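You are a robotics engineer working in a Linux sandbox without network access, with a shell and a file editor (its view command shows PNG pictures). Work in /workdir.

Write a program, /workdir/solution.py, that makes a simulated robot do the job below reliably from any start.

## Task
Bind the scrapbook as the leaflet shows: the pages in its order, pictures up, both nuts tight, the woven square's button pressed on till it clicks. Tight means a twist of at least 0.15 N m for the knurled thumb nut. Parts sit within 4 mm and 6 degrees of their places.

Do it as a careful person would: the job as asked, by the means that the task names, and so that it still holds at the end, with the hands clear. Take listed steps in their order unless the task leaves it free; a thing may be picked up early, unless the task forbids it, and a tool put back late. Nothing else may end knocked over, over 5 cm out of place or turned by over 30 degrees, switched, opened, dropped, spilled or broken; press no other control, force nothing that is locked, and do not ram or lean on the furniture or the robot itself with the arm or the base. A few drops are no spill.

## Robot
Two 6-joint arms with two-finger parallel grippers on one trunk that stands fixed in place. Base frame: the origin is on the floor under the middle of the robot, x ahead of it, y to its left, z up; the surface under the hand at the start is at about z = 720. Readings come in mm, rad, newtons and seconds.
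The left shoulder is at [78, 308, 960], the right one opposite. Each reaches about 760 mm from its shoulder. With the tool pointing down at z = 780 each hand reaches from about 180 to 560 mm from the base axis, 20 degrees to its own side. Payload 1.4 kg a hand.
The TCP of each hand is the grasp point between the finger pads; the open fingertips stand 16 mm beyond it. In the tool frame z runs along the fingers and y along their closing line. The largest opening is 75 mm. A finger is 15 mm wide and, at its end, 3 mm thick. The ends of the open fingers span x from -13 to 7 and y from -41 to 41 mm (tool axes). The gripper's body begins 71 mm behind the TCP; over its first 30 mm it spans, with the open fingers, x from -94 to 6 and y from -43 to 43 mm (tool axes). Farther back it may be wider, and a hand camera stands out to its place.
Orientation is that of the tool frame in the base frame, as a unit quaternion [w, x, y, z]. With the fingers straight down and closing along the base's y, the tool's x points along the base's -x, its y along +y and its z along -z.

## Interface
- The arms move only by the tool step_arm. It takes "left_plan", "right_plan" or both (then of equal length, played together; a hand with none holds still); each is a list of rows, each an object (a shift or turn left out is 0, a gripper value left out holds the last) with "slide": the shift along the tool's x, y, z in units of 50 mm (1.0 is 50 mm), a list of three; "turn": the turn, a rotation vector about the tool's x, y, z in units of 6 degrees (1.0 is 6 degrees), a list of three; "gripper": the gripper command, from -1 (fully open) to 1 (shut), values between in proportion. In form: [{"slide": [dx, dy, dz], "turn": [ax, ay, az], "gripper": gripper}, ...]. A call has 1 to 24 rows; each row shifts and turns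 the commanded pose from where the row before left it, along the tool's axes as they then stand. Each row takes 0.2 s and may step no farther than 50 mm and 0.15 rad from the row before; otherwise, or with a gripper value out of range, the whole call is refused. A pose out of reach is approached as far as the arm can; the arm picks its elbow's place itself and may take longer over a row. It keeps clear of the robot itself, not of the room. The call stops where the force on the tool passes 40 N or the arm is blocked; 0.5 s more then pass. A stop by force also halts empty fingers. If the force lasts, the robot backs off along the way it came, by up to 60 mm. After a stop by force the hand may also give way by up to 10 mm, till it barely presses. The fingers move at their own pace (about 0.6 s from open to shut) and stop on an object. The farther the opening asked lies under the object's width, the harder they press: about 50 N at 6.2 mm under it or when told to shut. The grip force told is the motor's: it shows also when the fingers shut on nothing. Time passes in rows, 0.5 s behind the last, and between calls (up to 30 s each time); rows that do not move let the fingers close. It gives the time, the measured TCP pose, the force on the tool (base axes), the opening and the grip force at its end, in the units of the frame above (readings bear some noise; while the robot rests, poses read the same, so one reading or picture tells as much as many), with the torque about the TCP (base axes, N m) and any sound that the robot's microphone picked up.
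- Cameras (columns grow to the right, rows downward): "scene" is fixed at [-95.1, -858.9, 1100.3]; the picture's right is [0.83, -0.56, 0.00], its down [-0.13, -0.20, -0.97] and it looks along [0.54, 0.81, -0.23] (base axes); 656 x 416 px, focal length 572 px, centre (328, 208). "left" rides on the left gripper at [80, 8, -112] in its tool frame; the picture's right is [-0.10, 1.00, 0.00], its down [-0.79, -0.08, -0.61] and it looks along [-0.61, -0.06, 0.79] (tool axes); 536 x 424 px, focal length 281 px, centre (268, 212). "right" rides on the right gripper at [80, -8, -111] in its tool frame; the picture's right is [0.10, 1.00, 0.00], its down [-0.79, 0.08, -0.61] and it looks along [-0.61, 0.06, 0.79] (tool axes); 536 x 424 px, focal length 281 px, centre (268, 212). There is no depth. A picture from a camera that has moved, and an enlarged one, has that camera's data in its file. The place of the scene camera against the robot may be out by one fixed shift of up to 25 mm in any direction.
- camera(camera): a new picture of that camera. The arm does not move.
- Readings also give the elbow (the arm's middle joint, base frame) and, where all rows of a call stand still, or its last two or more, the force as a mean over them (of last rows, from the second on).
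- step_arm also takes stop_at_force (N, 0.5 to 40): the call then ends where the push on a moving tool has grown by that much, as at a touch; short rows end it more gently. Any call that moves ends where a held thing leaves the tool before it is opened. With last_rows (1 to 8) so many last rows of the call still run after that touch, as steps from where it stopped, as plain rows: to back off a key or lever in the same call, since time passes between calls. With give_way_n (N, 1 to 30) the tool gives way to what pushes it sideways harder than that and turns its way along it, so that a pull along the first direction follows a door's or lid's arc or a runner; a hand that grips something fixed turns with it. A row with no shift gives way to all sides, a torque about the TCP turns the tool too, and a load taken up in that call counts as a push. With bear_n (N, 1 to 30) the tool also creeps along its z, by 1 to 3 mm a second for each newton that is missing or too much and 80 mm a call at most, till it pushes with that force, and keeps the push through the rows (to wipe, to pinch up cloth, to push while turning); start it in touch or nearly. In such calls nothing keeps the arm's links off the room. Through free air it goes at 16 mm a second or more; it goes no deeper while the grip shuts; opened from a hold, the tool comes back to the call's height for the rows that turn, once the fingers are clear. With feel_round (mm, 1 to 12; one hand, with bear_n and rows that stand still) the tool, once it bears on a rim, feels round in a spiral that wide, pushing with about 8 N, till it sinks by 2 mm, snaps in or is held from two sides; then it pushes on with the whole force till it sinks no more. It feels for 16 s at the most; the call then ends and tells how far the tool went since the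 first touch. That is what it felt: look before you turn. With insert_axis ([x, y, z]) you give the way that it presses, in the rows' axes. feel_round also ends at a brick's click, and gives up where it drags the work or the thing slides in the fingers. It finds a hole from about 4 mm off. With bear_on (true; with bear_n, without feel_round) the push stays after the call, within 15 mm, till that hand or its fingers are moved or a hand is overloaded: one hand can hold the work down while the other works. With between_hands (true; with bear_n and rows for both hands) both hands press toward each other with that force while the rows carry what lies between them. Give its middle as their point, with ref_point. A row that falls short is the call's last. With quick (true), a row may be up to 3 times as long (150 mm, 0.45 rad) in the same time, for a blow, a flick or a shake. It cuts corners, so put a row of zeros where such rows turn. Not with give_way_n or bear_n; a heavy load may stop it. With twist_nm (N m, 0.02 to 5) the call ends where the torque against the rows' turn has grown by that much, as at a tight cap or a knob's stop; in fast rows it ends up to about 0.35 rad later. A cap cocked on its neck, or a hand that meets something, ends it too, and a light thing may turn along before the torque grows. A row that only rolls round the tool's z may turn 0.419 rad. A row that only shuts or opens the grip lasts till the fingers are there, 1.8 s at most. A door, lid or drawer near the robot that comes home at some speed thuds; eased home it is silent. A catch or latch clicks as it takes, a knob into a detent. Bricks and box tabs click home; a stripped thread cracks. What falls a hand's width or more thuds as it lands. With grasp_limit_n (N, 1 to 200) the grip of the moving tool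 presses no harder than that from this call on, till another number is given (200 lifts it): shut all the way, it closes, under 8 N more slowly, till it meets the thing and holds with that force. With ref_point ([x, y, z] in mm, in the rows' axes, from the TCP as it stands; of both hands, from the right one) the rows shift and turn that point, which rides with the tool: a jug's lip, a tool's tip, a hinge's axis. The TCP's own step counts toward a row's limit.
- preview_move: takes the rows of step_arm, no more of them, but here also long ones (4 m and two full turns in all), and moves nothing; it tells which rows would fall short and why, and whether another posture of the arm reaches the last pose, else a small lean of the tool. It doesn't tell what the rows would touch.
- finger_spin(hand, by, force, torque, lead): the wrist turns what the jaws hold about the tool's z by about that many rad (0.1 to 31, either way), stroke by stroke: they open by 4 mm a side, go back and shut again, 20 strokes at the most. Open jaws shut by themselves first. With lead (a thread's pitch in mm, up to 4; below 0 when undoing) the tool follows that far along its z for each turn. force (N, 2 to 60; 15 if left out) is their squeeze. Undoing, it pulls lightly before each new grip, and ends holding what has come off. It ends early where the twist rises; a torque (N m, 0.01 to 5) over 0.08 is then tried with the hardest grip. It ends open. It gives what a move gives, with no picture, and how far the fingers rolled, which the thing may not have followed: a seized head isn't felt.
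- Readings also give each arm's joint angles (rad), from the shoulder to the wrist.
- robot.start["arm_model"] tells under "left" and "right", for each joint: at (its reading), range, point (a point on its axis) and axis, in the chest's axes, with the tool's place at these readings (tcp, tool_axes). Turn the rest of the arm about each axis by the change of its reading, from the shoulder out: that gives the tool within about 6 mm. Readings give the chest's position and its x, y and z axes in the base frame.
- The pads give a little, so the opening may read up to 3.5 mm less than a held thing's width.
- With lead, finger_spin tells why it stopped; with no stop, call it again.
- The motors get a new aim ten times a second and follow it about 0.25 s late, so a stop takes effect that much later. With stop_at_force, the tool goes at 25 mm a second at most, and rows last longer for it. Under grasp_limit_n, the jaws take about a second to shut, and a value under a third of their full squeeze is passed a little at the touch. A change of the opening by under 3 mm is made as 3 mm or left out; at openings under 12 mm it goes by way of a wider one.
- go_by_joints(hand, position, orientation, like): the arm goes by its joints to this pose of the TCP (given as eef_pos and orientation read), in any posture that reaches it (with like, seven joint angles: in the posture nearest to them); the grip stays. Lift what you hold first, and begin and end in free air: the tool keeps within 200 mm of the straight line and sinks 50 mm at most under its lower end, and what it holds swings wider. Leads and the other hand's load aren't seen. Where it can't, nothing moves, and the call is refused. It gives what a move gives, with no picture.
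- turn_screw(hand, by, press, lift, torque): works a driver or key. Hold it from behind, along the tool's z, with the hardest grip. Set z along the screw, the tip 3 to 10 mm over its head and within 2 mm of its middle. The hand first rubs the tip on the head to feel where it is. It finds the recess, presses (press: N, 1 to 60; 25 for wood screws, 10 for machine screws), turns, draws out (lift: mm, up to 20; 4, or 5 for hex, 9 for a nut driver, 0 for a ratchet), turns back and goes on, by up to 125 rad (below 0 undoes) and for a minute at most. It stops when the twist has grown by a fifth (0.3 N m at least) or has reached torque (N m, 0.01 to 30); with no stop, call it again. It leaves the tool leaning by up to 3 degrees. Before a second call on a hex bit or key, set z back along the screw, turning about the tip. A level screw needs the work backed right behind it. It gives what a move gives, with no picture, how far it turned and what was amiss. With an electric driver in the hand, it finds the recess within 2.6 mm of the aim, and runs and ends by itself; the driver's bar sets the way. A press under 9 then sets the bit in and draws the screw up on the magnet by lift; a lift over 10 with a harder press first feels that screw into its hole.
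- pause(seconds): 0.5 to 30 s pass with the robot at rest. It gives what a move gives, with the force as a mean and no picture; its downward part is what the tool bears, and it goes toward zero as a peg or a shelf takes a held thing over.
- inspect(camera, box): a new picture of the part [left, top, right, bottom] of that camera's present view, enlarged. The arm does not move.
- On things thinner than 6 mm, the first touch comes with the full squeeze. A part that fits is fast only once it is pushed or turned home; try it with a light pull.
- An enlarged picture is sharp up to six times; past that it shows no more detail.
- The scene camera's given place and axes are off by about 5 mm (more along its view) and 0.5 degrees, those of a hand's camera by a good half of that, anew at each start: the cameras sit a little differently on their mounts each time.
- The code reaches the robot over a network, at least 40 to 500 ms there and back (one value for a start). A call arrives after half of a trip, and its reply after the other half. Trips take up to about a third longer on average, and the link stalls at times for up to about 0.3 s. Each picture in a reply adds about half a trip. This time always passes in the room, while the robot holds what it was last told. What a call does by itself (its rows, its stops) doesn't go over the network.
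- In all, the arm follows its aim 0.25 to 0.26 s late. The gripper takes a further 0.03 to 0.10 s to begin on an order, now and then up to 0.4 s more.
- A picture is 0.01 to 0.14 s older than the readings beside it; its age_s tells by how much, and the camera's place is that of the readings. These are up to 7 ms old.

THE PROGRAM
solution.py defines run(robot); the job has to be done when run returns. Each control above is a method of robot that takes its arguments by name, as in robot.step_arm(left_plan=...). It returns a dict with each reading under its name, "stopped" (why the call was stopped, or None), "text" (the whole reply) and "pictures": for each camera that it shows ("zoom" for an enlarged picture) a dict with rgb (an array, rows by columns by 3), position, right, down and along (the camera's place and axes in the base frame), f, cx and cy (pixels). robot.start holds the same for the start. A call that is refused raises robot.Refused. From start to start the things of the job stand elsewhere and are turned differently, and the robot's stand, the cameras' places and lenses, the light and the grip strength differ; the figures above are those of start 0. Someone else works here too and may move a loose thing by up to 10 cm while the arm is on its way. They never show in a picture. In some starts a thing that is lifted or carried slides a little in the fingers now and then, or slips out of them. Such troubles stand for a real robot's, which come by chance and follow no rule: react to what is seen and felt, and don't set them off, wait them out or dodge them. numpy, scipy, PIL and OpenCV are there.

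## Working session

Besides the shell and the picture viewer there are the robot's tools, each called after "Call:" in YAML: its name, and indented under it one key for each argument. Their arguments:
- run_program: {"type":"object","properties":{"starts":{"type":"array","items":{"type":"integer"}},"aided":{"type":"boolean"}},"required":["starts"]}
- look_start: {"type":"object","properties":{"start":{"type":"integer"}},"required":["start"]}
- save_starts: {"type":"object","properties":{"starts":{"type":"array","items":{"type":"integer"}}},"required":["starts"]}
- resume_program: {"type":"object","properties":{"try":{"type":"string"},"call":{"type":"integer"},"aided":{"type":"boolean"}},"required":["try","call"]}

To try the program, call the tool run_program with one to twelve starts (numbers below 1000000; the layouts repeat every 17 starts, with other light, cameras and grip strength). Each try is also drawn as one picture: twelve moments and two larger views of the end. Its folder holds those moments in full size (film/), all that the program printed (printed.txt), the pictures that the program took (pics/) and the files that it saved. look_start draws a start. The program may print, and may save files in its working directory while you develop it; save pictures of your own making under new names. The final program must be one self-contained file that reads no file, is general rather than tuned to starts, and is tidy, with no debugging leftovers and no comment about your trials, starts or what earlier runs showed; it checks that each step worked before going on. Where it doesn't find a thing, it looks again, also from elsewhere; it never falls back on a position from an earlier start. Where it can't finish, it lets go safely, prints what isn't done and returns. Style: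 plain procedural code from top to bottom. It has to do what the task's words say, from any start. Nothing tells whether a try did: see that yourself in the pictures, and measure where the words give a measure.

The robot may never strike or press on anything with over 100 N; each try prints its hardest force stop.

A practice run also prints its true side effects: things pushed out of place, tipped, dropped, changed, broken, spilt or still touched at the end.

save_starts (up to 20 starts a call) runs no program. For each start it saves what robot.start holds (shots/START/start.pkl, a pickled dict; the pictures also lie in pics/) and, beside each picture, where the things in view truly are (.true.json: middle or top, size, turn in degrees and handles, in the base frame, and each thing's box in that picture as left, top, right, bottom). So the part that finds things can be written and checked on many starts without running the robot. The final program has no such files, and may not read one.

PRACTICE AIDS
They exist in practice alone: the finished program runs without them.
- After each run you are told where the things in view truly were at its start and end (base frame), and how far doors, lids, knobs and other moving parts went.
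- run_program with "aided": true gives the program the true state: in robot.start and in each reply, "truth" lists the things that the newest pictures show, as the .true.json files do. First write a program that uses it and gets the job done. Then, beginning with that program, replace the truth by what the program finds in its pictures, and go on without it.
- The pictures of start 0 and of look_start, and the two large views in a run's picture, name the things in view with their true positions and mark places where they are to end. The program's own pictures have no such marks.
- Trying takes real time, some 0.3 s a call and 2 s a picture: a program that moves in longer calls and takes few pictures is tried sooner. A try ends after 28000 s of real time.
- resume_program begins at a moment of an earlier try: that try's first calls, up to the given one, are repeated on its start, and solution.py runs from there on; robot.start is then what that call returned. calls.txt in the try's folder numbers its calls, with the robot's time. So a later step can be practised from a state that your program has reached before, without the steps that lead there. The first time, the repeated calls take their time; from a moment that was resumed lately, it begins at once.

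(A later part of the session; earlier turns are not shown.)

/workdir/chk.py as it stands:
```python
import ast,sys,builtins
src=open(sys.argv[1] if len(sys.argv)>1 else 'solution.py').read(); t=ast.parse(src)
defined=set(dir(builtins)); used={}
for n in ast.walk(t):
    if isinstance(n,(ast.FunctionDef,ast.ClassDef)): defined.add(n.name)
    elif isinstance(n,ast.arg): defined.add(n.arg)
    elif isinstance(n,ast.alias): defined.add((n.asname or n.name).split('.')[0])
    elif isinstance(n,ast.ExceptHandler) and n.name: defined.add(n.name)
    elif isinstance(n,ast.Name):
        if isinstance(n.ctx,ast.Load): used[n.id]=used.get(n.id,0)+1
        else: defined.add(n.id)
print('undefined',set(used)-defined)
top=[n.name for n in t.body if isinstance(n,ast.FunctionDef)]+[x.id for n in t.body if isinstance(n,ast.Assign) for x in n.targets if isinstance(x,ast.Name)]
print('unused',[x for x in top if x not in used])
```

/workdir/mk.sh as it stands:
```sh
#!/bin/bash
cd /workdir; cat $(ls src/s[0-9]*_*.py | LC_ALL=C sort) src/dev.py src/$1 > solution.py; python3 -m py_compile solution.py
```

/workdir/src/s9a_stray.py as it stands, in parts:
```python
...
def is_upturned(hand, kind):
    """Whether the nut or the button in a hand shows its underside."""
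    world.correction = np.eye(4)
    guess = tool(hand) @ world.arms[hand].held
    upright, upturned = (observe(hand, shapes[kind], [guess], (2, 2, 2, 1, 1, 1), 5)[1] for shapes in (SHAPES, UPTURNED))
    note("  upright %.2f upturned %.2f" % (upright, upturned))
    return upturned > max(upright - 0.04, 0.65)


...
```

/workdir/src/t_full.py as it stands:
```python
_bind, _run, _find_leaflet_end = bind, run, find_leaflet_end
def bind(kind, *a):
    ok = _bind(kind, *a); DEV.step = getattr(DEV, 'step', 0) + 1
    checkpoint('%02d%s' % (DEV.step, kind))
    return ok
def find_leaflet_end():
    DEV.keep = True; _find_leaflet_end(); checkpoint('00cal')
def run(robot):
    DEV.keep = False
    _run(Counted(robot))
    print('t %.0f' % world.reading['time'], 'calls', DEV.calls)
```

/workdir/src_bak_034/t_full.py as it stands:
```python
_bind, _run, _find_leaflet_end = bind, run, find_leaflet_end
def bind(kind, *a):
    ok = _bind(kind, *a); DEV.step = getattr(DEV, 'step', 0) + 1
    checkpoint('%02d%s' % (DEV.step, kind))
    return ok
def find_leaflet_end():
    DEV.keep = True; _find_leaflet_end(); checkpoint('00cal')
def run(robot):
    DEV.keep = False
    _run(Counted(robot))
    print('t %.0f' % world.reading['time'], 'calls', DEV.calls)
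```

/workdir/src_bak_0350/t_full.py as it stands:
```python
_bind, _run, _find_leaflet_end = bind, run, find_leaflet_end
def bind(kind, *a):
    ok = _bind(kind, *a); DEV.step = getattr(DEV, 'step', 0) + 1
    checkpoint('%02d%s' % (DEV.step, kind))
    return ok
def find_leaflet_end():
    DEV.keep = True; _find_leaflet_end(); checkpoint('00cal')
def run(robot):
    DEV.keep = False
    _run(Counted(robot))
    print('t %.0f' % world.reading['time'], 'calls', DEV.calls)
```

```bash
cd /workdir && cat src/s6_hold.py src/s7_pages.py
```

```text
# ---------------------------------------------------------------- holding a part under the other hand's eye

TILTS = (10, 15, 20, 25, 30, 35, 40, 45)
YAWS = np.arange(-130, 131, 10)


def note_held(hand, kind, pose):
    """Notes where in the hand a part is."""
    arm = world.arms[hand]
    arm.held = inv(tool(hand)) @ pose
    arm.load = placed(arm.held, points_of(SHAPES[kind])[::4])


def holds(hand):
    """Whether a hand has a part. Where it has lost one, that is noted as astray."""
    arm = world.arms[hand]
    if arm.load is not None and width(hand) < 0.3 * arm.grasped:
        note("LOST", hand, width(hand), arm.grasped)
        arm.load, world.astray = None, tool(hand)[:3, 3]
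    return arm.load is not None


def close_on(hand, kind, pose, size, force=200):
    """Shuts the fingers on a part that is `size` mm across, and notes it as held if they come to that."""
    world.arms[hand].grasped = grip(hand, 0, force)
    note("  grip", kind, width(hand), world.reading[hand + "_gripper_force"])
    if not max(size - 4.5, 0.3 * size) < width(hand) < size + 2.5:
        return False
    note_held(hand, kind, pose)
    world.astray = None
    return True


def let_go(hand, opening, rise=45):
    aim_here(hand)
    grip(hand, opening)
    world.arms[hand].load = None
    glide(hand, within_reach(hand, shift(z=rise) @ tool(hand)), 7)


def holding(hand, pose):
    """The tool's pose at which the held part has this pose."""
    return pose @ inv(world.arms[hand].held)


def open_book(eye):
    """The outline of the posts and, where the pile doesn't hide them from the eye, of the back cover and the jig."""
    def shows(x, y):
        way = np.linspace(0, (world.stack + 8) / eye[2], 8)[:, None]
        return ~((abs(x + way * (eye[0] - x)) < 47.5) & (abs(y + way * (eye[1] - y)) < 66)).any(0)

    return [portion(part, shows) for part in BOOK[:3]] + BOOK[3:]


def closed_book(eye):
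    """The outline of the covers. Where the back one shows beyond the front one, it stands in for it.

    Once the nuts are on, what counts is the front cover's peg: then it does so only where the two merge.
    """
    front = SimpleNamespace(**vars(SHAPES["cover"][0]))
    front.points = placed(inv(world.book) @ world.cover, front.points)
    beyond = [((eye - part.points) * part.normals).sum(1) * world.stack / (eye[2] - world.stack) for part in (front, BACK_COVER)]
    merged = [(0 < gaps) & (gaps < (10 if world.nuts == 2 else np.inf)) for gaps in beyond]
    return [portion(front, lambda x, y: ~merged[0]), portion(BACK_COVER, lambda x, y: merged[1])]


def take_bearings(hand):
    """Finds, by the book's outline, how far the pose of a hand's camera is off. False if the book doesn't show."""
    bare = world.cover is None
    picture = take(hand, around(BOOK, world.book, 3) if bare else around(SHAPES["cover"], world.cover, 8))
    eye = placed(inv(world.book), picture.pose[:3, 3])
    shape = [part for part in (open_book if bare else closed_book)(eye) if len(part.points)]
    seen, share = fit(shape, world.book, [picture], (2, 2, 2 if bare else 1, 0.5, 0.5, 0.6), 4 if bare else 6)
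    world.correction = world.book @ inv(seen) if share > 0.2 else np.eye(4)
    note("  bearings %.2f" % share, hand, eye.round(), gap(world.book, seen) * [1, 1, 1, 57, 57, 57])
    return share > 0.2


def watch(hand, worker, points):
    """Sets a camera up to watch the points over the book."""
    points = np.vstack([points, placed(world.book, points_of(BOOK)[::6])])
    offset = (-30, 150, 200) if hand == "left" else (20, -150, 190)
    if not look(hand, points, np.array(offset), np.vstack([worker, spheres_now(OTHER[hand])])):
        return False
    take(hand)
    return take_bearings(hand)


def close_up(hand, shape, pose, border):
    """An enlarged picture of a shape by the camera whose bearings were taken last."""
    picture = take(hand, around(shape, inv(world.correction) @ pose, border))
    picture.pose = world.correction @ picture.pose
    return picture


def observe(hand, shape, guesses, spread, reach):
    """A part's pose near one of the guesses as a hand's camera shows it, and the share of its outline that is seen."""
    picture = close_up(hand, shape, guesses[0], 4 + reach)
    best = None
    for guess in guesses:
        for start in (line_up(shape, guess, picture, reach), guess):
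            pose, share = fit(shape, start, [picture], spread, max(1.2, reach / 4))
            if best is None or share > best[1] + 0.03:
                best = pose, share
    return best


def measure(hand, kind, reach):
    """The pose of the held part, or None: as the other hand's camera shows it or, on the closed book, the hand's own.

    The part may have slid and turned between the pads, but it keeps flat to them.
    """
    held, eye = world.arms[hand].held, OTHER[hand] if world.cover is None else hand
    if not holds(hand):
        return None
    if eye == hand:
        take_bearings(hand)
    shape, spread = SHAPES[kind], np.r_[2, 2, 2, 0.7 + 3 * np.abs(held[1, :3])]
    pose, share = observe(eye, shape, [tool(hand) @ held], spread, reach)
    if share < (0.65 if kind == "button" else 0.74):
        note("  doubt %.2f" % share, gap(np.eye(4), inv(world.book @ SPINE) @ pose) * [1, 1, 1, 57.3, 57.3, 57.3])
        slips = [tool(hand) @ shift(z=8) @ turn(y=slip) @ shift(z=-8) @ held for slip in sorted(range(-30, 31, 6), key=abs)]
        slipped, better = observe(eye, shape, slips, spread, 14)
        if better > share + 0.03:
            pose, share = slipped, better
    note("  seen %.2f" % share, gap(np.eye(4), inv(world.book @ SPINE) @ pose) * [1, 1, 1, 57.3, 57.3, 57.3], "moved", gap(tool(hand) @ held, pose)[:3])
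    if share < 0.58:
        return None
    note_held(hand, kind, pose)
    return pose


def dip(hand, pose, sink):
    """Lifts the tool and lowers it through a pose to `sink` mm below, every joint coming from the same side each time."""
    now = joints(hand)
    high, near, low = (solve(hand, shift(z=z) @ pose, now, True) for z in (11, 3.5, -sink))
    if np.abs(high - now).max() > 0.25 or apart(arm_spheres(hand, low), spheres_now(OTHER[hand])) < 0:
        return False
    back = near - np.where(low >= near, 1, -1) * np.maximum(np.abs(near - high), 3 / LEVER)
    stops, rows = [now, high, back, back, near, near, low], [3, 1, 1, 4, 1, 7]
    return follow(hand, np.vstack([np.linspace(a, b, n + 1)[1:] for a, b, n in zip(stops, stops[1:], rows)]))


def thread_on(hand, kind, seat, sink, near=0.0):
    """Lowers the held part from the pose `seat`, where it meets the tips, by `sink` mm onto them.

    Where it lands more than `near` mm beside them and doesn't sink, the next dip makes up for the miss.
    """
    arm, enough = world.arms[hand], 4.5 if world.cover is None else 3
    for radius in (0.6, 0.9, 1.2):
        glide(hand, holding(hand, shift(z=14) @ seat), 6)
        if measure(hand, kind, 9) is None or measure(hand, kind, 3) is None:
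            return False
        held, lead = arm.held, np.zeros(6)
        for count, aside in enumerate([(0, 0), (0, 0), (0, 0), *circle(radius, 5), *circle(2 * radius, 8)[::-1]]):
            aim = shift(*aside) @ seat
            if not dip(hand, moved(aim, lead) @ inv(held), sink):
                return False
            pose = measure(hand, kind, 5)
            if pose is not None and 1.6 < seat[2, 3] - pose[2, 3] < max(enough, 0.6 * sink):
                glide(hand, holding(hand, shift(z=-sink) @ seat), 1.5, force=(0, 0, -1.5))
                pose = measure(hand, kind, 5)
            if pose is None:
                return False
            note("  dip", count, np.array(aside), lead[[0, 1, 5]] * [1, 1, 57], np.array(world.reading[hand + "_contact_force"]))
            if seat[2, 3] - pose[2, 3] > enough or norm(gap(seat, pose)[:2]) < near:
                return True
            if norm(gap(held, arm.held) * [1, 1, 1, 40, 40, 40]) > 5:
                break
            lead += gap(pose, aim) * [1, 1, 0, 0, 0, 1] * (0.8 if count == 0 else 0.5)
    return False


def wobble(hand, pose, force):
    """Bears down at a pose of the tool and rubs by 2 mm to all sides."""
    angles = joints(hand)
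    for x, y in [*circle(2, 5)[[0, 2, 4, 1, 3]], (0, 0)]:
        follow(hand, [solve(hand, shift(x, y) @ pose, angles, True)] * 3, force=(0, 0, -force))
        note("  rub", gap(pose, tool(hand))[:3], world.reading[hand + "_contact_force"])


def pinch(tilt, below):
    """The tool's pose on a part: closing along the part's y, leaning toward its x, the tips `below` its underside."""
    return shift(z=-below) @ turn(y=-tilt) @ DOWN @ shift(-7 if tilt > 8 else -2, 0, -16)


def suits(hand, pose, opening):
    """Above nought where the open hand can stand at a pose and somewhat over it; 1 at the best."""
    postures = [solve(hand, shift(z=z) @ pose) for z in (0, 40)]
    if any(angles is None for angles in postures):
        return -1
    fingers, body = np.split(arm_spheres(hand, postures[0], opening), [2 * len(FINGER)])
    below = placed(pose, [2, 0, 16]) - np.outer([0, 4, 8], [0, 0, 1])
    under = [name for name in world.boxes if box_distances(below, set(world.boxes) - {name}).min() < 0]
    return min(*(ease(hand, angles) for angles in postures), room(fingers, under) / 10, (room(body, ["loose things"]) - 5) / 30)


def best_yaw(hand, poses, hold, opening, yaws=YAWS):
    """How well a part can be gripped in all its poses at best, and the yaw by which they are turned for that."""
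    return max((min(suits(hand, pose @ turn(z=yaw) @ hold, opening) for pose in poses) - abs(yaw) / 1e4, yaw) for yaw in yaws)


def reach_for(hand, kind, pose, hold, opening):
    """Brings the tool to the pose `hold` on a lying part, as that shows from close by. Gives the part's pose, or None."""
    shape = SHAPES[kind]
    if not travel(hand, solve(hand, shift(z=40) @ pose @ hold), opening, within=1.5):
        return None
    take(hand)
    close = take(hand, around(shape, pose, 12))
    seen, share = fit(shape, line_up(shape, pose, close, 8), [close], (4, 4, 2, 0.5, 0.5, 2), 1.5)
    note("  near %.2f" % share, gap(pose, seen) * [1, 1, 1, 57, 57, 57])
    if share > (0.45 if kind in ROUND else 0.6):
        pose = moved(pose, gap(pose, seen) * [1, 1, 1, 0, 0, 1])
    else:
        sight = np.linspace(placed(pose, [0, 0, 5]), close.pose[:3, 3], 50)
        if box_distances(sight, set(world.boxes) - {"jig", "book"}).min() > 4:  # else the book hides it from here
            return None
    glide(hand, shift(z=14) @ pose @ hold, 7, within=2)
    glide(hand, pose @ hold, 3, within=1.5)
    return pose


def pick_up(hand, kind, pose, hold, size, force):
    """Takes a lying part, `size` mm across, with the tool at the pose `hold` on it."""
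    pose = reach_for(hand, kind, pose, hold, size + 14)
    if pose is None:
        return False
    if not close_on(hand, kind, pose, size, force):
        let_go(hand, size + 14)
        return False
    glide(hand, shift(z=50) @ pose @ hold, 7)
    return holds(hand)


def from_above(hand):
    """Whether a hand holds its part by the edges, and not by the faces."""
    return abs(world.arms[hand].held[1, 2]) < 0.5

# ---------------------------------------------------------------- the pile on the posts

THREAD_END = 27.6  # the height of the posts' shoulders, on which a part may hang


def on_spine(height, tilt=0):
    """The pose of a part on the posts."""
    return world.book @ SPINE @ shift(z=height) @ turn(x=-tilt)


def lies_low(pose):
    """Whether a part on the posts has come down to the pile."""
    return gap(world.book, pose)[2] < min(world.stack + 3.5, THREAD_END - 1)


def rub_down(height):
    """Rubs between the posts with shut fingertips, to free a part that hangs on them at this height."""
    spot = on_spine(max(world.stack + 1, height - 2))
    rise = shift(z=gap(spot, on_spine(TIP + 16))[2])
    plans = [(*best_yaw(hand, [shift(z=5) @ spot], pinch(tilt, 0), 0), hand, tilt) for hand, tilt in product(HANDS, TILTS)]
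    worth, yaw, hand, tilt = max(plans, key=lambda plan: plan[0] - plan[3] / 100)
    touch = spot @ turn(z=yaw) @ pinch(tilt, 0)
    if worth > 0 and travel(hand, solve(hand, rise @ touch), 0, within=1.5):
        glide(hand, touch, 2)
        wobble(hand, touch, 3)
        let_go(hand, 0, rise[2, 3])


def seen_on_posts(eye, kind):
    """The pose of a part that a camera shows threaded on the posts, on the pile or hanging above it; or None."""
    shape, rest = SHAPES[kind], on_spine(world.stack)
    hung = on_spine(THREAD_END, 0 if kind == "spacer" else np.degrees((THREAD_END - world.stack) / FORE_EDGE))
    pose, share = observe(eye, shape, [rest, hung], (1, 1, 3, 2, 2, 1), 5)
    note("laid %.2f" % share, gap(rest, pose) * [1, 1, 1, 57, 57, 57])
    if share > 0.58 and norm(gap(rest, pose)[:2]) < 3.5 and scan(shape, pose[None], close_up(eye, shape, pose, 8))[0] > 0.4:
        return pose
    return None


def joins_pile(hand, kind):
    """Checks that the part just let go lies on the pile, rubs it down if it hangs, and counts it in."""
    rest, eye, watching, unseen = on_spine(world.stack), OTHER[hand], world.astray is None, 0
    for count in range(9):
        pose = seen_on_posts(eye, kind) if watching else None
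        if pose is None:
            unseen += 1
            eye = OTHER[eye] if count else eye
            if unseen == 4:
                world.astray = rest[:3, 3]
                break
        elif lies_low(pose):
            if kind == "cover":
                world.cover = shift(*gap(rest, pose)[:2]) @ rest @ turn(z=heading(inv(rest) @ pose))
            world.stack += 1.85 if kind in PAGES else 3
            put_box("book", world.book, (-48, -80, 0), (48, 67, world.stack))
            return True
        elif count:
            rub_down(gap(world.book, pose)[2])
        park(OTHER[eye])
        watching = watch(eye, np.zeros((0, 4)), placed(rest, points_of(SHAPES[kind])[::5]))
    return False


# ---------------------------------------------------------------- pages

ALONG_PAGE = turn(x=-90) @ turn(z=180)
PAGE_GRIPS = [shift(-5, -82, 2.5) @ turn(z=-lean) @ ALONG_PAGE for lean in (17, 8, 28)]
PAGE_TILT = 26.5


def laying_down():
    """Poses of the open right hand that let a page's fore edge slide off its lower finger, and take it away."""
    return [world.book @ shift(-3, y, world.stack + z) @ turn(x=-tilt) @ ALONG_PAGE @ shift(0, FULL_OPENING / 2, -16)
            for y, z, tilt in ((-52, 9, 50), (-94, 6, 58), (-100, 70, 58))]


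def pull_out(foot):
    """Lifts what the right hand holds out of its slot, leaning it about `foot` only where the reach asks for it."""
    start, pull = tool("right"), 0
    for _ in range(10):
        rise = gap(start, tool("right"))[2]
        note("lifted", width("right"), pull, world.reading["right_contact_force"], gap(start, tool("right")) * [1, 1, 1, 57, 57, 57])
        if rise > 24 or not holds("right"):
            break
        glide("right", within_reach("right", shift(z=rise + 10) @ start, foot, 0), 4, force=(0, 0, pull))
        pull = pull + 2.5 if gap(start, tool("right"))[2] < rise + 3 else pull / 2
    else:
        glide("right", start, 4)
        world.arms["right"].load = None
    return holds("right")


def take_page(colour):
    """Takes a page out of the rack with the right hand and holds it beside the rack."""
    page = find_in_rack(colour)
    if page is None:
        return False
    page = shift(*page[:3, 3]) @ turn(z=heading(world.book)) @ UPRIGHT
    hold = max(PAGE_GRIPS, key=lambda hold: comfort("right", shift(-25, 0, 30) @ page @ hold))
    foot = placed(inv(hold), [0, 0, 0])
    grasp = within_reach("right", page @ hold, foot, 0.02)
    if not travel("right", solve("right", within_reach("right", shift(z=80) @ grasp)), 22, within=1.5):
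        return False
    glide("right", within_reach("right", shift(z=30) @ grasp, least=0.1), 8)
    glide("right", grasp, 6, within=2)
    if not close_on("right", colour, tool("right") @ inv(hold), 5) or not pull_out(foot):
        let_go("right", 22, 60)
        return False
    swung = about(shift(z=4) @ tool("right"), [0, 0, -166], world.book @ turn(x=36) @ inv(world.book))
    glide("right", within_reach("right", swung), 12)
    return holds("right")


def place_page(hand, colour):
    """Hooks the held page's holes on the posts and lets it slide down."""
    if from_above(hand):
        return place_flat(hand, colour)
    seat = on_spine(TIP, PAGE_TILT) @ shift(y=-0.6)
    worker = np.vstack([arm_spheres(hand, solve(hand, pose, nearest=True), FULL_OPENING)
                        for pose in (holding(hand, seat), laying_down()[0])])
    if not (travel(hand, solve(hand, holding(hand, shift(0, -45, 70) @ seat)))
            and watch(OTHER[hand], worker, placed(seat, points_of(SHAPES[colour])[::5]))
            and thread_on(hand, colour, seat, 6.5)):
        return False
    grip(hand, FULL_OPENING)
    world.arms[hand].load = None
    for pose in laying_down():
        glide(hand, pose, 6)
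    return True


# ---------------------------------------------------------------- spacers and front cover

PEG = shift(0, -66, 3)  # the foot of the peg, in the cover's frame
PEG_HEIGHT = 10.0


def best_pinch(hand, poses, below, at=np.eye(4)):
    """Of the ways to pinch a part at its spot `at`, the most upright one that has all its poses well in reach."""
    return max((at @ pinch(tilt, below) for tilt in (10, 15, 20, 25, 30, 35)),
               key=lambda hold: min(comfort(hand, shift(z=40) @ pose @ hold) for pose in poses))


def bring_over(hand, kind, seat):
    """Carries the held part to above its seat, and sets the camera that is to watch it."""
    worker = arm_spheres(hand, solve(hand, holding(hand, seat), nearest=True), width(hand) + 10)
    if world.cover is not None:
        park(OTHER[hand])
    if not travel(hand, solve(hand, holding(hand, shift(z=45) @ seat))):
        return False
    if world.cover is None:
        return watch(OTHER[hand], worker, placed(seat, points_of(SHAPES[kind])[::5]))
    take(hand)
    glide(hand, holding(hand, shift(z=20) @ seat), 6)
    take_bearings(hand)
    return holds(hand)


def place_flat(hand, kind):
    """Threads the held part on the posts, lowers it to the pile and lets it go."""
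    seat, rest = on_spine(TIP) @ shift(y=0.5 * (kind == "spacer")), on_spine(world.stack)
    if not bring_over(hand, kind, seat) or not thread_on(hand, kind, seat, 7):
        return False
    if kind == "spacer":
        glide(hand, holding(hand, shift(z=4.5) @ rest), 3)
    else:
        glide(hand, holding(hand, shift(z=-1) @ rest), 2, force=(0, 0, -2))
    for _ in range(3):
        pose = measure(hand, kind, 3)
        if pose is not None and gap(pose, seat)[2] < 3:
            glide(hand, holding(hand, shift(z=14) @ seat), 3)
            return False
        if pose is None or kind == "spacer" or lies_low(pose):
            break
        wobble(hand, holding(hand, rest), 2.5)
    let_go(hand, width(hand) + 10, TIP + 25 - world.stack)
    return True


def take_spacer(kind):
    poses = grid(world.book @ shift(z=-4), np.arange(15, 66, 2.5), np.arange(100, 335, 1.5), np.arange(-8, 9, 4))
    spacer = find_lying(kind, poses, ((40, 200), (40, 280), (40, 140)), 0.7)
    if spacer is None:
        return False
    return pick_up("left", kind, spacer, best_pinch("left", (spacer, on_spine(TIP)), 3.5), 16, 20)


def lay_out_cover():
    """Takes the front cover out of the rack by its peg and lays it on the emptied rack."""
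    shape, hold = SHAPES["cover"][:1], PEG @ turn(z=-90) @ shift(-2, 0, 1.5) @ turn(y=30) @ DOWN @ shift(3, 0, -16)
    cover = find_in_rack("cover")
    if cover is None:
        return False
    cover = shift(*cover[:3, 3]) @ turn(z=heading(world.book)) @ UPRIGHT
    if not travel("right", solve("right", cover @ hold @ shift(z=-45)), 30, within=1.5):
        return False
    close = take("right")
    cover, share = fit(shape, line_up(shape, cover, close, 6), [close], (4, 2, 4, 1, 1, 1), 2)
    note("  near %.2f" % share, gap(world.book @ UPRIGHT, cover) * [1, 1, 1, 57, 57, 57])
    if share < 0.35:
        return False
    cover = shift(*cover[:3, 3]) @ turn(z=heading(world.book)) @ UPRIGHT
    glide("right", cover @ hold @ shift(z=-14), 7, within=2)
    glide("right", cover @ hold, 3, within=1.5)
    if not close_on("right", "cover", cover, 8) or not pull_out((0, 0, 0)):
        let_go("right", 30, 0)
        glide("right", tool("right") @ shift(z=-45), 7)
        return False
    world.boxes.pop("cover")
    glide("right", shift(-20, 0, 45) @ tool("right"), 10)
    rest = world.book @ shift(0, -225, RACK_TOP) @ SPINE
    if travel("right", solve("right", holding("right", shift(z=50) @ rest))):
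        glide("right", holding("right", shift(z=1) @ rest), 5)
        let_go("right", 30)
    elif holds("right"):
        set_down("right")
    return world.astray is None


def take_cover(kind):
    """Takes the front cover by its peg. The wrist can't turn it from the rack to the posts without laying it down."""
    if world.boxes.pop("pages", None):
        put_box("cover", world.book, (100, -280, 0), (120, -170, 122))
    if "cover" in world.boxes and not lay_out_cover():
        return False
    poses = grid(world.book @ shift(0, -225, RACK_TOP), np.arange(-40, 41, 2), np.arange(-30, 31, 2), np.arange(-15, 16, 3), SPINE)
    cover = find_lying(kind, poses, ((0, -225), (-40, -200)), 0.6)
    if cover is None:
        return False
    return pick_up("right", kind, cover, best_pinch("right", (cover, on_spine(TIP)), -1.5, PEG), 8, 200)
```

```bash
cd /workdir && cat src/s8_nuts.py src/s9_top.py src/s4_calib.py
```

```text
# ---------------------------------------------------------------- nuts

TIGHT = 0.27  # N m beyond what it takes to turn the free nut; the task asks for 0.15
ROUND_GRIPS = {tilt: shift((tilt - 50) / 8) @ pinch(tilt, -3.2) for tilt in TILTS}


def on_post(height):
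    """The pose of a nut on the post whose turn it is."""
    return on_spine(height) @ shift(*HOLES[world.nuts])


def take_round(kind):
    part = find_loose(kind)
    return part is not None and take_lying(kind, part)


def turned_to_suit(hand, seat):
    """The seat of the round part in a hand, turned as suits that hand best."""
    return seat @ turn(z=best_yaw(hand, [shift(z=-6) @ seat], inv(world.arms[hand].held), width(hand) + 10)[1])


def place_nut(hand, kind):
    """Sets the held nut on its post, where it catches."""
    seat = turned_to_suit(hand, on_post(TIP + 1))
    if not bring_over(hand, kind, seat):
        return False
    flanks = [rod(None, 4.8, -2, -9, (0, 0))]
    post, share = fit(flanks, seat, [close_up(hand, flanks, seat, 6)], (0.7, 0.7, 0.01, 0.01, 0.01, 0.01), 2)
    note("post %.2f" % share, gap(seat, post)[:3], heading(seat))
    if not thread_on(hand, kind, shift(*gap(seat, post)[:2]) @ seat if share > 0.3 else seat, 8):
        return False
    let_go(hand, 36, 30)
    return True


def sweep(hand, hold):
    """The yaws between which a hand can turn the nut, the higher one first."""
    good = [suits(hand, on_post(world.stack) @ turn(z=yaw) @ hold, 36) > 0.3 for yaw in YAWS]
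    runs = [(first, last) for first in range(len(YAWS)) for last in range(first, min(first + 13, len(YAWS)))
            if all(good[first:last + 1])]
    first, last = max(runs, key=lambda run: (run[1] - run[0], -abs(YAWS[run[0]] + YAWS[run[1]])), default=(0, 0))
    return YAWS[last], YAWS[first]


def grip_nut(hand, nut, hold, force):
    """Sights the nut near `nut` and grips it with the tool at `hold` on it. Gives its pose as the arm has it, or None."""
    for rise in (0, 8, 25, 8):
        if rise:
            grip(hand, 36)
            glide(hand, shift(z=rise) @ nut @ hold, 3)
        world.correction = np.eye(4)
        pose, share = observe(hand, SHAPES["nut"], [nut], (1.5, 1.5, 1.5, 1, 1, 0.01), 8 if rise else 4)
        note("  nut %.2f" % share, gap(world.book @ SPINE, pose) * [1, 1, 1, 57, 57, 57])
        if share > 0.6:
            nut = shift(*pose[:3, 3]) @ turn(z=heading(world.book))
            glide(hand, nut @ hold, 3, within=1.5)
            if grip(hand, 0, force) > 20:
                return nut
            note("  missed", width(hand))
    return None


def swing(hand, nut, hold, yaws, **options):
    """Turns the hand round a nut's axis, through these yaws."""
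    path = [joints(hand)]
    for yaw in yaws:
        path.append(solve(hand, nut @ turn(z=yaw) @ hold, path[-1], True))
    return follow(hand, path[1:], **options)


def twist(hand, nut):
    """The torque (N m) against a clockwise turn round the nut's axis, with the joints' friction in it."""
    lever = (tool(hand)[:3, 3] - nut[:3, 3]) / 1000
    return (np.cross(lever, world.reading[hand + "_contact_force"]) + world.reading[hand + "_torque"])[2]


def tighten(hand, nut, hold, high, low, friction):
    """Turns a seated nut on in small steps till it is tight or the stroke ends, and gives the twist reached."""
    twists, yaw = [0, 0, 0], high
    while yaw > low + 4 and np.mean(twists[-3:]) < TIGHT:
        yaw -= 4 if twists[-1] < TIGHT / 2 else 2
        if not swing(hand, nut, hold, [yaw] * 2, force=(0, 0, -3)):
            break
        twists.append(twist(hand, nut) - friction)
    note("  tighten", yaw - high, "friction %.3f" % friction, np.array(twists[3:]))
    return np.mean(twists[-3:])


def stands_off(hand):
    """Whether a hand's camera shows a gap between the nut and the front cover."""
    take_bearings(hand)
    pose, share = observe(hand, SHAPES["nut"], [on_post(world.stack)], (1, 1, 1.5, 1, 1, 0.01), 4)
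    note("nut end %.2f" % share, gap(on_post(world.stack), pose) * [1, 1, 1, 57, 57, 57])
    return share > 0.5 and gap(on_post(world.stack), pose)[2] > 1.6


def screw_down(hand, kind):
    """Runs the nut down stroke by stroke till the twist rises, then tightens it."""
    put_box(HOLES[world.nuts], on_post(world.stack), (-10, -10, 0), (10, 10, 12))
    plans = [(*sweep(other, hold), other, tilt) for other, (tilt, hold) in product(HANDS, ROUND_GRIPS.items())]
    high, low, hand, tilt = max(plans, key=lambda plan: plan[0] - plan[1] - plan[3] + 4 * (plan[2] == hand))
    note("turning", hand, tilt, high, low)
    hold, nut = ROUND_GRIPS[tilt], on_post(TIP - 5)
    above = shift(z=25) @ nut @ turn(z=high) @ hold
    park(OTHER[hand])
    if high - low < 20 or not travel(hand, solve(hand, above), 36):
        return False
    take(hand)
    seated, idle = False, [0.07]
    for stroke in range(11 * 360 // (high - low)):
        nut, reached = grip_nut(hand, nut, turn(z=high) @ hold, 200 if seated else 25), 0
        if nut is None:
            world.astray = None if stroke else on_post(0)[:3, 3]
            break
        if seated:
            reached = tighten(hand, nut, hold, high, low, np.median(idle))
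            seated = reached > TIGHT / 2
        elif swing(hand, nut, hold, high + (low - high) * eased((high - low) // 6), force=(0, 0, -2.5), twist_nm=0.1):
            idle.append(twist(hand, nut))
            seated = idle[-1] > np.median(idle) + 0.12
            note("stroke twist %.3f" % idle[-1], world.reading[hand + "_contact_force"], gap(nut, tool(hand) @ inv(hold))[:3], width(hand))
        else:
            seated = True
        if reached >= TIGHT:
            let_go(hand, 36, 30)
            if not stands_off(hand):
                world.nuts += 1
                print(f"Nut {world.nuts} is tight: {reached:.2f} N m.")
                return True
        aim_here(hand)
        grip(hand, 36)
        yaw = heading(inv(nut) @ tool(hand) @ inv(hold))
        swing(hand, shift(z=25 * (reached >= TIGHT)) @ nut, hold, yaw + (high - yaw) * eased(int(abs(high - yaw) / 6.5) + 1))
    let_go(hand, 36, 30)
    return False


# ---------------------------------------------------------------- woven square and button

def on_peg(height):
    """The pose of a part on the front cover's peg."""
    return world.cover @ PEG @ shift(z=height)


def take_square(kind):
    poses = grid(world.book @ shift(z=-2), np.arange(-95, -55, 2), np.arange(260, 300, 2), np.arange(-12, 13, 4))
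    square = find_lying(kind, poses, ((-75, 280), (-75, 240)), 0.6)
    return square is not None and take_lying(kind, square)


def lies_on_peg(hand, kind, height):
    """Whether a hand's camera shows a part in its place on the peg, `height` mm over the cover."""
    for _ in range(2):
        take_bearings(hand)
        pose, share = observe(hand, SHAPES[kind], [on_peg(height)], (1, 1, 3, 2, 2, 3), 4)
        away = gap(on_peg(height), pose)
        note("on peg", kind, "%.2f" % share, away * [1, 1, 1, 57, 57, 57])
        if share > 0.5:
            return norm(away[:2]) < 3.5 and away[2] < 2.5 and (kind == "button" or abs(np.degrees(away[5])) < 4)
        look(hand, around(SHAPES["square"], on_peg(0)), np.array([-60, 0, 190]))
    return False


def place_square(hand, kind):
    seat = on_peg(PEG_HEIGHT)
    if not bring_over(hand, kind, seat) or not thread_on(hand, kind, seat, 6):
        return False
    let_go(hand, 66, 30)
    return True


def square_sits(hand, kind):
    world.astray = None if lies_on_peg(hand, kind, 0) else on_peg(0)[:3, 3]
    return world.astray is None


def press_home(hand):
    """Presses the held button straight down, harder and harder, till it is heard to snap."""
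    start = tool(hand)
    for force in (4, 7, 10, 13):
        here = shift(z=gap(start, tool(hand))[2]) @ start
        follow(hand, [solve(hand, here, joints(hand), True)] * 4, force=(0, 0, -force))
        note("push", force, gap(start, tool(hand)) * [1, 1, 1, 57, 57, 57], world.reading[hand + "_contact_force"])
        if "snap" in world.sounds:
            return True
    down = list(-tool_at(hand, world.arms[hand].aim)[2, :3])
    for force in (12, 16, 20, 25, 30):
        heed(world.robot.step_arm(**{hand + "_plan": [{}] * 14}, bear_n=force, insert_axis=down))
        note("bear", force, gap(start, tool(hand)) * [1, 1, 1, 57, 57, 57], world.reading[hand + "_contact_force"], world.reading.get("heard"), world.reading["stopped"])
        if "snap" in world.sounds or world.reading["stopped"]:
            break
    aim_here(hand)
    return "snap" in world.sounds


def place_button(hand, kind):
    seat = turned_to_suit(hand, on_peg(PEG_HEIGHT))
    world.sounds = ""
    if not (bring_over(hand, kind, seat) and thread_on(hand, kind, seat, 6, near=1) and press_home(hand)):
        return False
    let_go(hand, 36, 30)
    return True


def button_sits(hand, kind):
    return "snap" in world.sounds and lies_on_peg(hand, kind, 3) and lies_on_peg(hand, "square", 0)


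# ---------------------------------------------------------------- the book and the arms' errors

TABLE = 720.0
BOOK_HEIGHT = 18.0
HOLES = [(-28, 0), (28, 0)]
SPINE = shift(y=52.2)  # midway between the posts, in the book's frame
TIP = 37.8
RACK_TOP = 7.0
LEAFLET = shift(154, 0, -BOOK_HEIGHT) @ turn(y=26)  # its foot in the book's frame, with z up its face
BACK_COVER = oblong("teal", (96, 133), 0, -2.8, corner=16)
BOOK = [BACK_COVER, oblong("wood", (110.2, 147.2), -4.7, -17.3, corner=23),
        portion(oblong("wood", (110.2, 147.2), 0.85, -17.3, spacing=2), lambda x, y: (abs(x) > 39) & (abs(y) > 57.5)),
        *(rod("thread", 5, 36.5, 28.5, np.add(hole, SPINE[:2, 3])) for hole in HOLES)]


def sight_book(picture):
    """Where a picture shows the bare back cover, or None."""
    mask = np.uint8(likeness(cv2.blur(picture.rgb, (3, 3)), "teal") > 0.5)
    best = None
    for contour in cv2.findContours(mask, cv2.RETR_EXTERNAL, cv2.CHAIN_APPROX_NONE)[0]:
        if cv2.contourArea(contour) < 1200:
            continue
        points = np.float32(on_plane(picture, contour[:, 0] + 0.5, TABLE + BOOK_HEIGHT)[:, :2])
        middle, size, yaw = cv2.minAreaRect(points)
        if size[0] > size[1]:
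            size, yaw = size[::-1], yaw + 90
        inside = cv2.drawContours(np.zeros_like(mask), [contour], 0, 1, -1) > 0
        if np.abs(np.log(np.divide(size, (96, 133)))).max() > 0.3 or mask[inside].mean() < 0.93:
            continue
        pose = shift(*middle, TABLE + BOOK_HEIGHT) @ turn(z=(yaw + 90) % 180 - 90)
        pose, _ = fit([BACK_COVER], pose, [picture], (30, 30, 30, 6, 6, 6), 14)
        pose, share = fit([BACK_COVER], pose, [picture], (30, 30, 30, 6, 6, 6), 3)
        rim = project(picture, placed(pose, BACK_COVER.points + 2.5 * BACK_COVER.normals - [0, 0, 3]))[None]
        if share > 0.6 and likeness(pixels_at(picture.rgb, rim), "wood").mean() > 0.4 and (not best or share > best[1]):
            best = pose, share
    return best and best[0]


def note_furniture():
    """Notes what stands round the jig."""
    foot = world.book @ shift(z=-BOOK_HEIGHT)
    put_box("jig", foot, (-56, -75, 0), (56, 75, 19))
    for post in HOLES:
        put_box(post, world.book @ SPINE @ shift(*post), (-3, -3, 0), (3, 3, 40))
    put_box("rack", foot, (-120, -283, 0), (128, -167, 25))
    put_box("pages", foot, (-105, -275, 0), (115, -175, 150))
    put_box("spacer stand", foot, (2, 109, 0), (78, 321, 14))
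    put_box("square's plate", foot, (-110, 245, 0), (-40, 315, 3))
    put_box("square stand", foot, (-104, 251, 0), (-46, 309, 19))
    put_box("leaflet", world.book @ LEAFLET, (-6, -220, 0), (190, world.leaflet_end + 8, 300))
    put_box("other kit", foot, (-200, -700, 0), (400, -345, 140))


def calibrate(sightings):
    """Finds the arms' errors and the book's pose that agree with all sightings of the book."""
    usual = np.repeat([0.04, 0.04, 0.003, 2.5, 0.006, 4, 0.01], 3)

    def misses(values):
        world.book = shift(*values[42:44], TABLE + BOOK_HEIGHT) @ turn(z=values[44])
        for hand, errors in zip(HANDS, values[:42].reshape(2, -1) * usual):
            arm = world.arms[hand]
            arm.offsets, arm.give, arm.lens = errors[:6], errors[6:9] + [0, 0, 0.004], step(errors[9:15])
            arm.base = shift(*arm.points[0]) @ step(errors[15:]) @ shift(*-arm.points[0])
        gaps = [gap(world.book, true_camera(hand, read) @ seen) for hand, read, seen in sightings]
        return np.r_[(gaps / np.array([0.7, 0.7, 0.7, 0.004, 0.004, 0.003])).ravel(), values[:42]]

    first = np.r_[world.errors, world.book[:2, 3], heading(world.book)]
    values = least_squares(misses, first, loss="soft_l1", f_scale=2, xtol=1e-4, ftol=1e-4).x
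    world.errors, world.misses = values[:42], misses(values)[:-42].reshape(-1, 6)
    note_furniture()


def find_book():
    """Looks over the table from high up till a hand's camera shows the back cover."""
    for x, y in ((400, 60), (400, -120), (500, 60), (500, -120), (330, 250), (330, -300)):
        hand = "left" if y > 0 else "right"
        base = world.arms[hand].points[0]
        azimuth = np.degrees(np.arctan2(y - base[1], x - base[0]))
        pose = shift(x, y, TABLE) @ turn(z=azimuth) @ shift(-130, 0, 270) @ turn(y=-12) @ DOWN
        angles = solve(hand, pose)
        if angles is not None and ease(hand, angles) > 0 and travel(hand, angles, FULL_OPENING):
            book = sight_book(take(hand))
            if book is not None:
                world.book = shift(*book[:2, 3], TABLE + BOOK_HEIGHT) @ turn(z=heading(book))
                note_furniture()
                return True
    return False


def learn_arms():
    """Looks at the back cover in many postures of each arm, to learn how far the arms' readings are off."""
    sightings = []
    for hand in HANDS:
        park(OTHER[hand])
        tried, count = [], 0
        for margin, distances, wanted in ((55, (300,), 2), (25, (220, 290, 380), 9)):
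            world.margin = margin
            views = [angles for angles, camera in viewpoints(hand, world.book[:3, 3], distances)
                     if camera[2, 3] - world.book[2, 3] > 0.68 * norm(gap(camera, world.book)[:3])]
            while views and count < wanted:
                views.sort(key=lambda angles: min([norm((angles - other) * np.sqrt(LEVER)) for other in tried] or [-norm(angles[4:] - [1.57, 0])]))
                tried.append(views.pop())
                if not travel(hand, tried[-1], FULL_OPENING):
                    continue
                book = sight_book(take(hand))
                if book is None or norm(gap(book, world.book)[:3]) > 90:
                    continue
                close = take(hand, placed(book, 1.25 * BACK_COVER.points))
                book, share = fit(BOOK, book, [close], (15, 15, 15, 4, 4, 4), 2.5)
                if share > 0.6:
                    sightings.append((hand, close.read, inv(close.pose) @ book))
                    count += 1
                    calibrate(sightings)
        if count < 5:
            return False
    world.margin = 14
    return True


def find_leaflet_end():
    """Finds where the white leaflet ends on the left, since things may lie close beside it."""
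    ys = np.arange(120, 290)
    face = placed(world.book @ LEAFLET, [[(0, y, z) for y in ys] for z in range(4, 30, 3)])
    for offset in ((-130, 0, 230), (-90, 90, 230)):
        if look("left", face[::8, ::24].reshape(-1, 3), np.array(offset)):
            picture = take("left")
            places = project(picture, face)
            light = np.log(pixels_at(picture.rgb, places).min(2).max(0) + 10)
            light[pixels_at(picture.open, places).min(0) < 1] = np.nan
            fall = np.nan_to_num(np.convolve(light, np.repeat([-1, 1], 8) / 8, "valid"))
            note("leaflet", fall.max(), ys[8 + fall.argmax()], np.isnan(light).mean())
            if fall.max() > 0.3:
                world.leaflet_end = ys[8 + fall.argmax()]
                return note_furniture()


def begin(robot):
    world.robot, world.reading, world.boxes, world.margin = robot, robot.start, {}, 30
    world.errors, world.sounds, world.leaflet_end = np.zeros(42), "", 255
    world.stack, world.cover, world.nuts, world.astray = 1.6, None, 0, None
    world.arms = {hand: make_arm(hand) for hand in HANDS}
    for hand in HANDS:
        aim_here(hand)
    put_box("table", np.eye(4), (150, -900, 600), (1000, 900, TABLE))
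    put_box("loose things", np.eye(4), (150, -900, 600), (1000, 900, TABLE + 20))
    put_box("platform", np.eye(4), (-60, -400, 780), (182, 400, 862))
    put_box("pages", np.eye(4), (200, -700, TABLE), (800, 100, 870))
```

```bash
cd /workdir && sed -i 's/max(upright - 0.04, 0.65)/max(upright - 0.07, 0.65)/' src/s9a_stray.py && ./mk.sh t_full.py && python3 chk.py; cp -r src src_bak_036
```

```text
undefined set()
unused ['resume']
```

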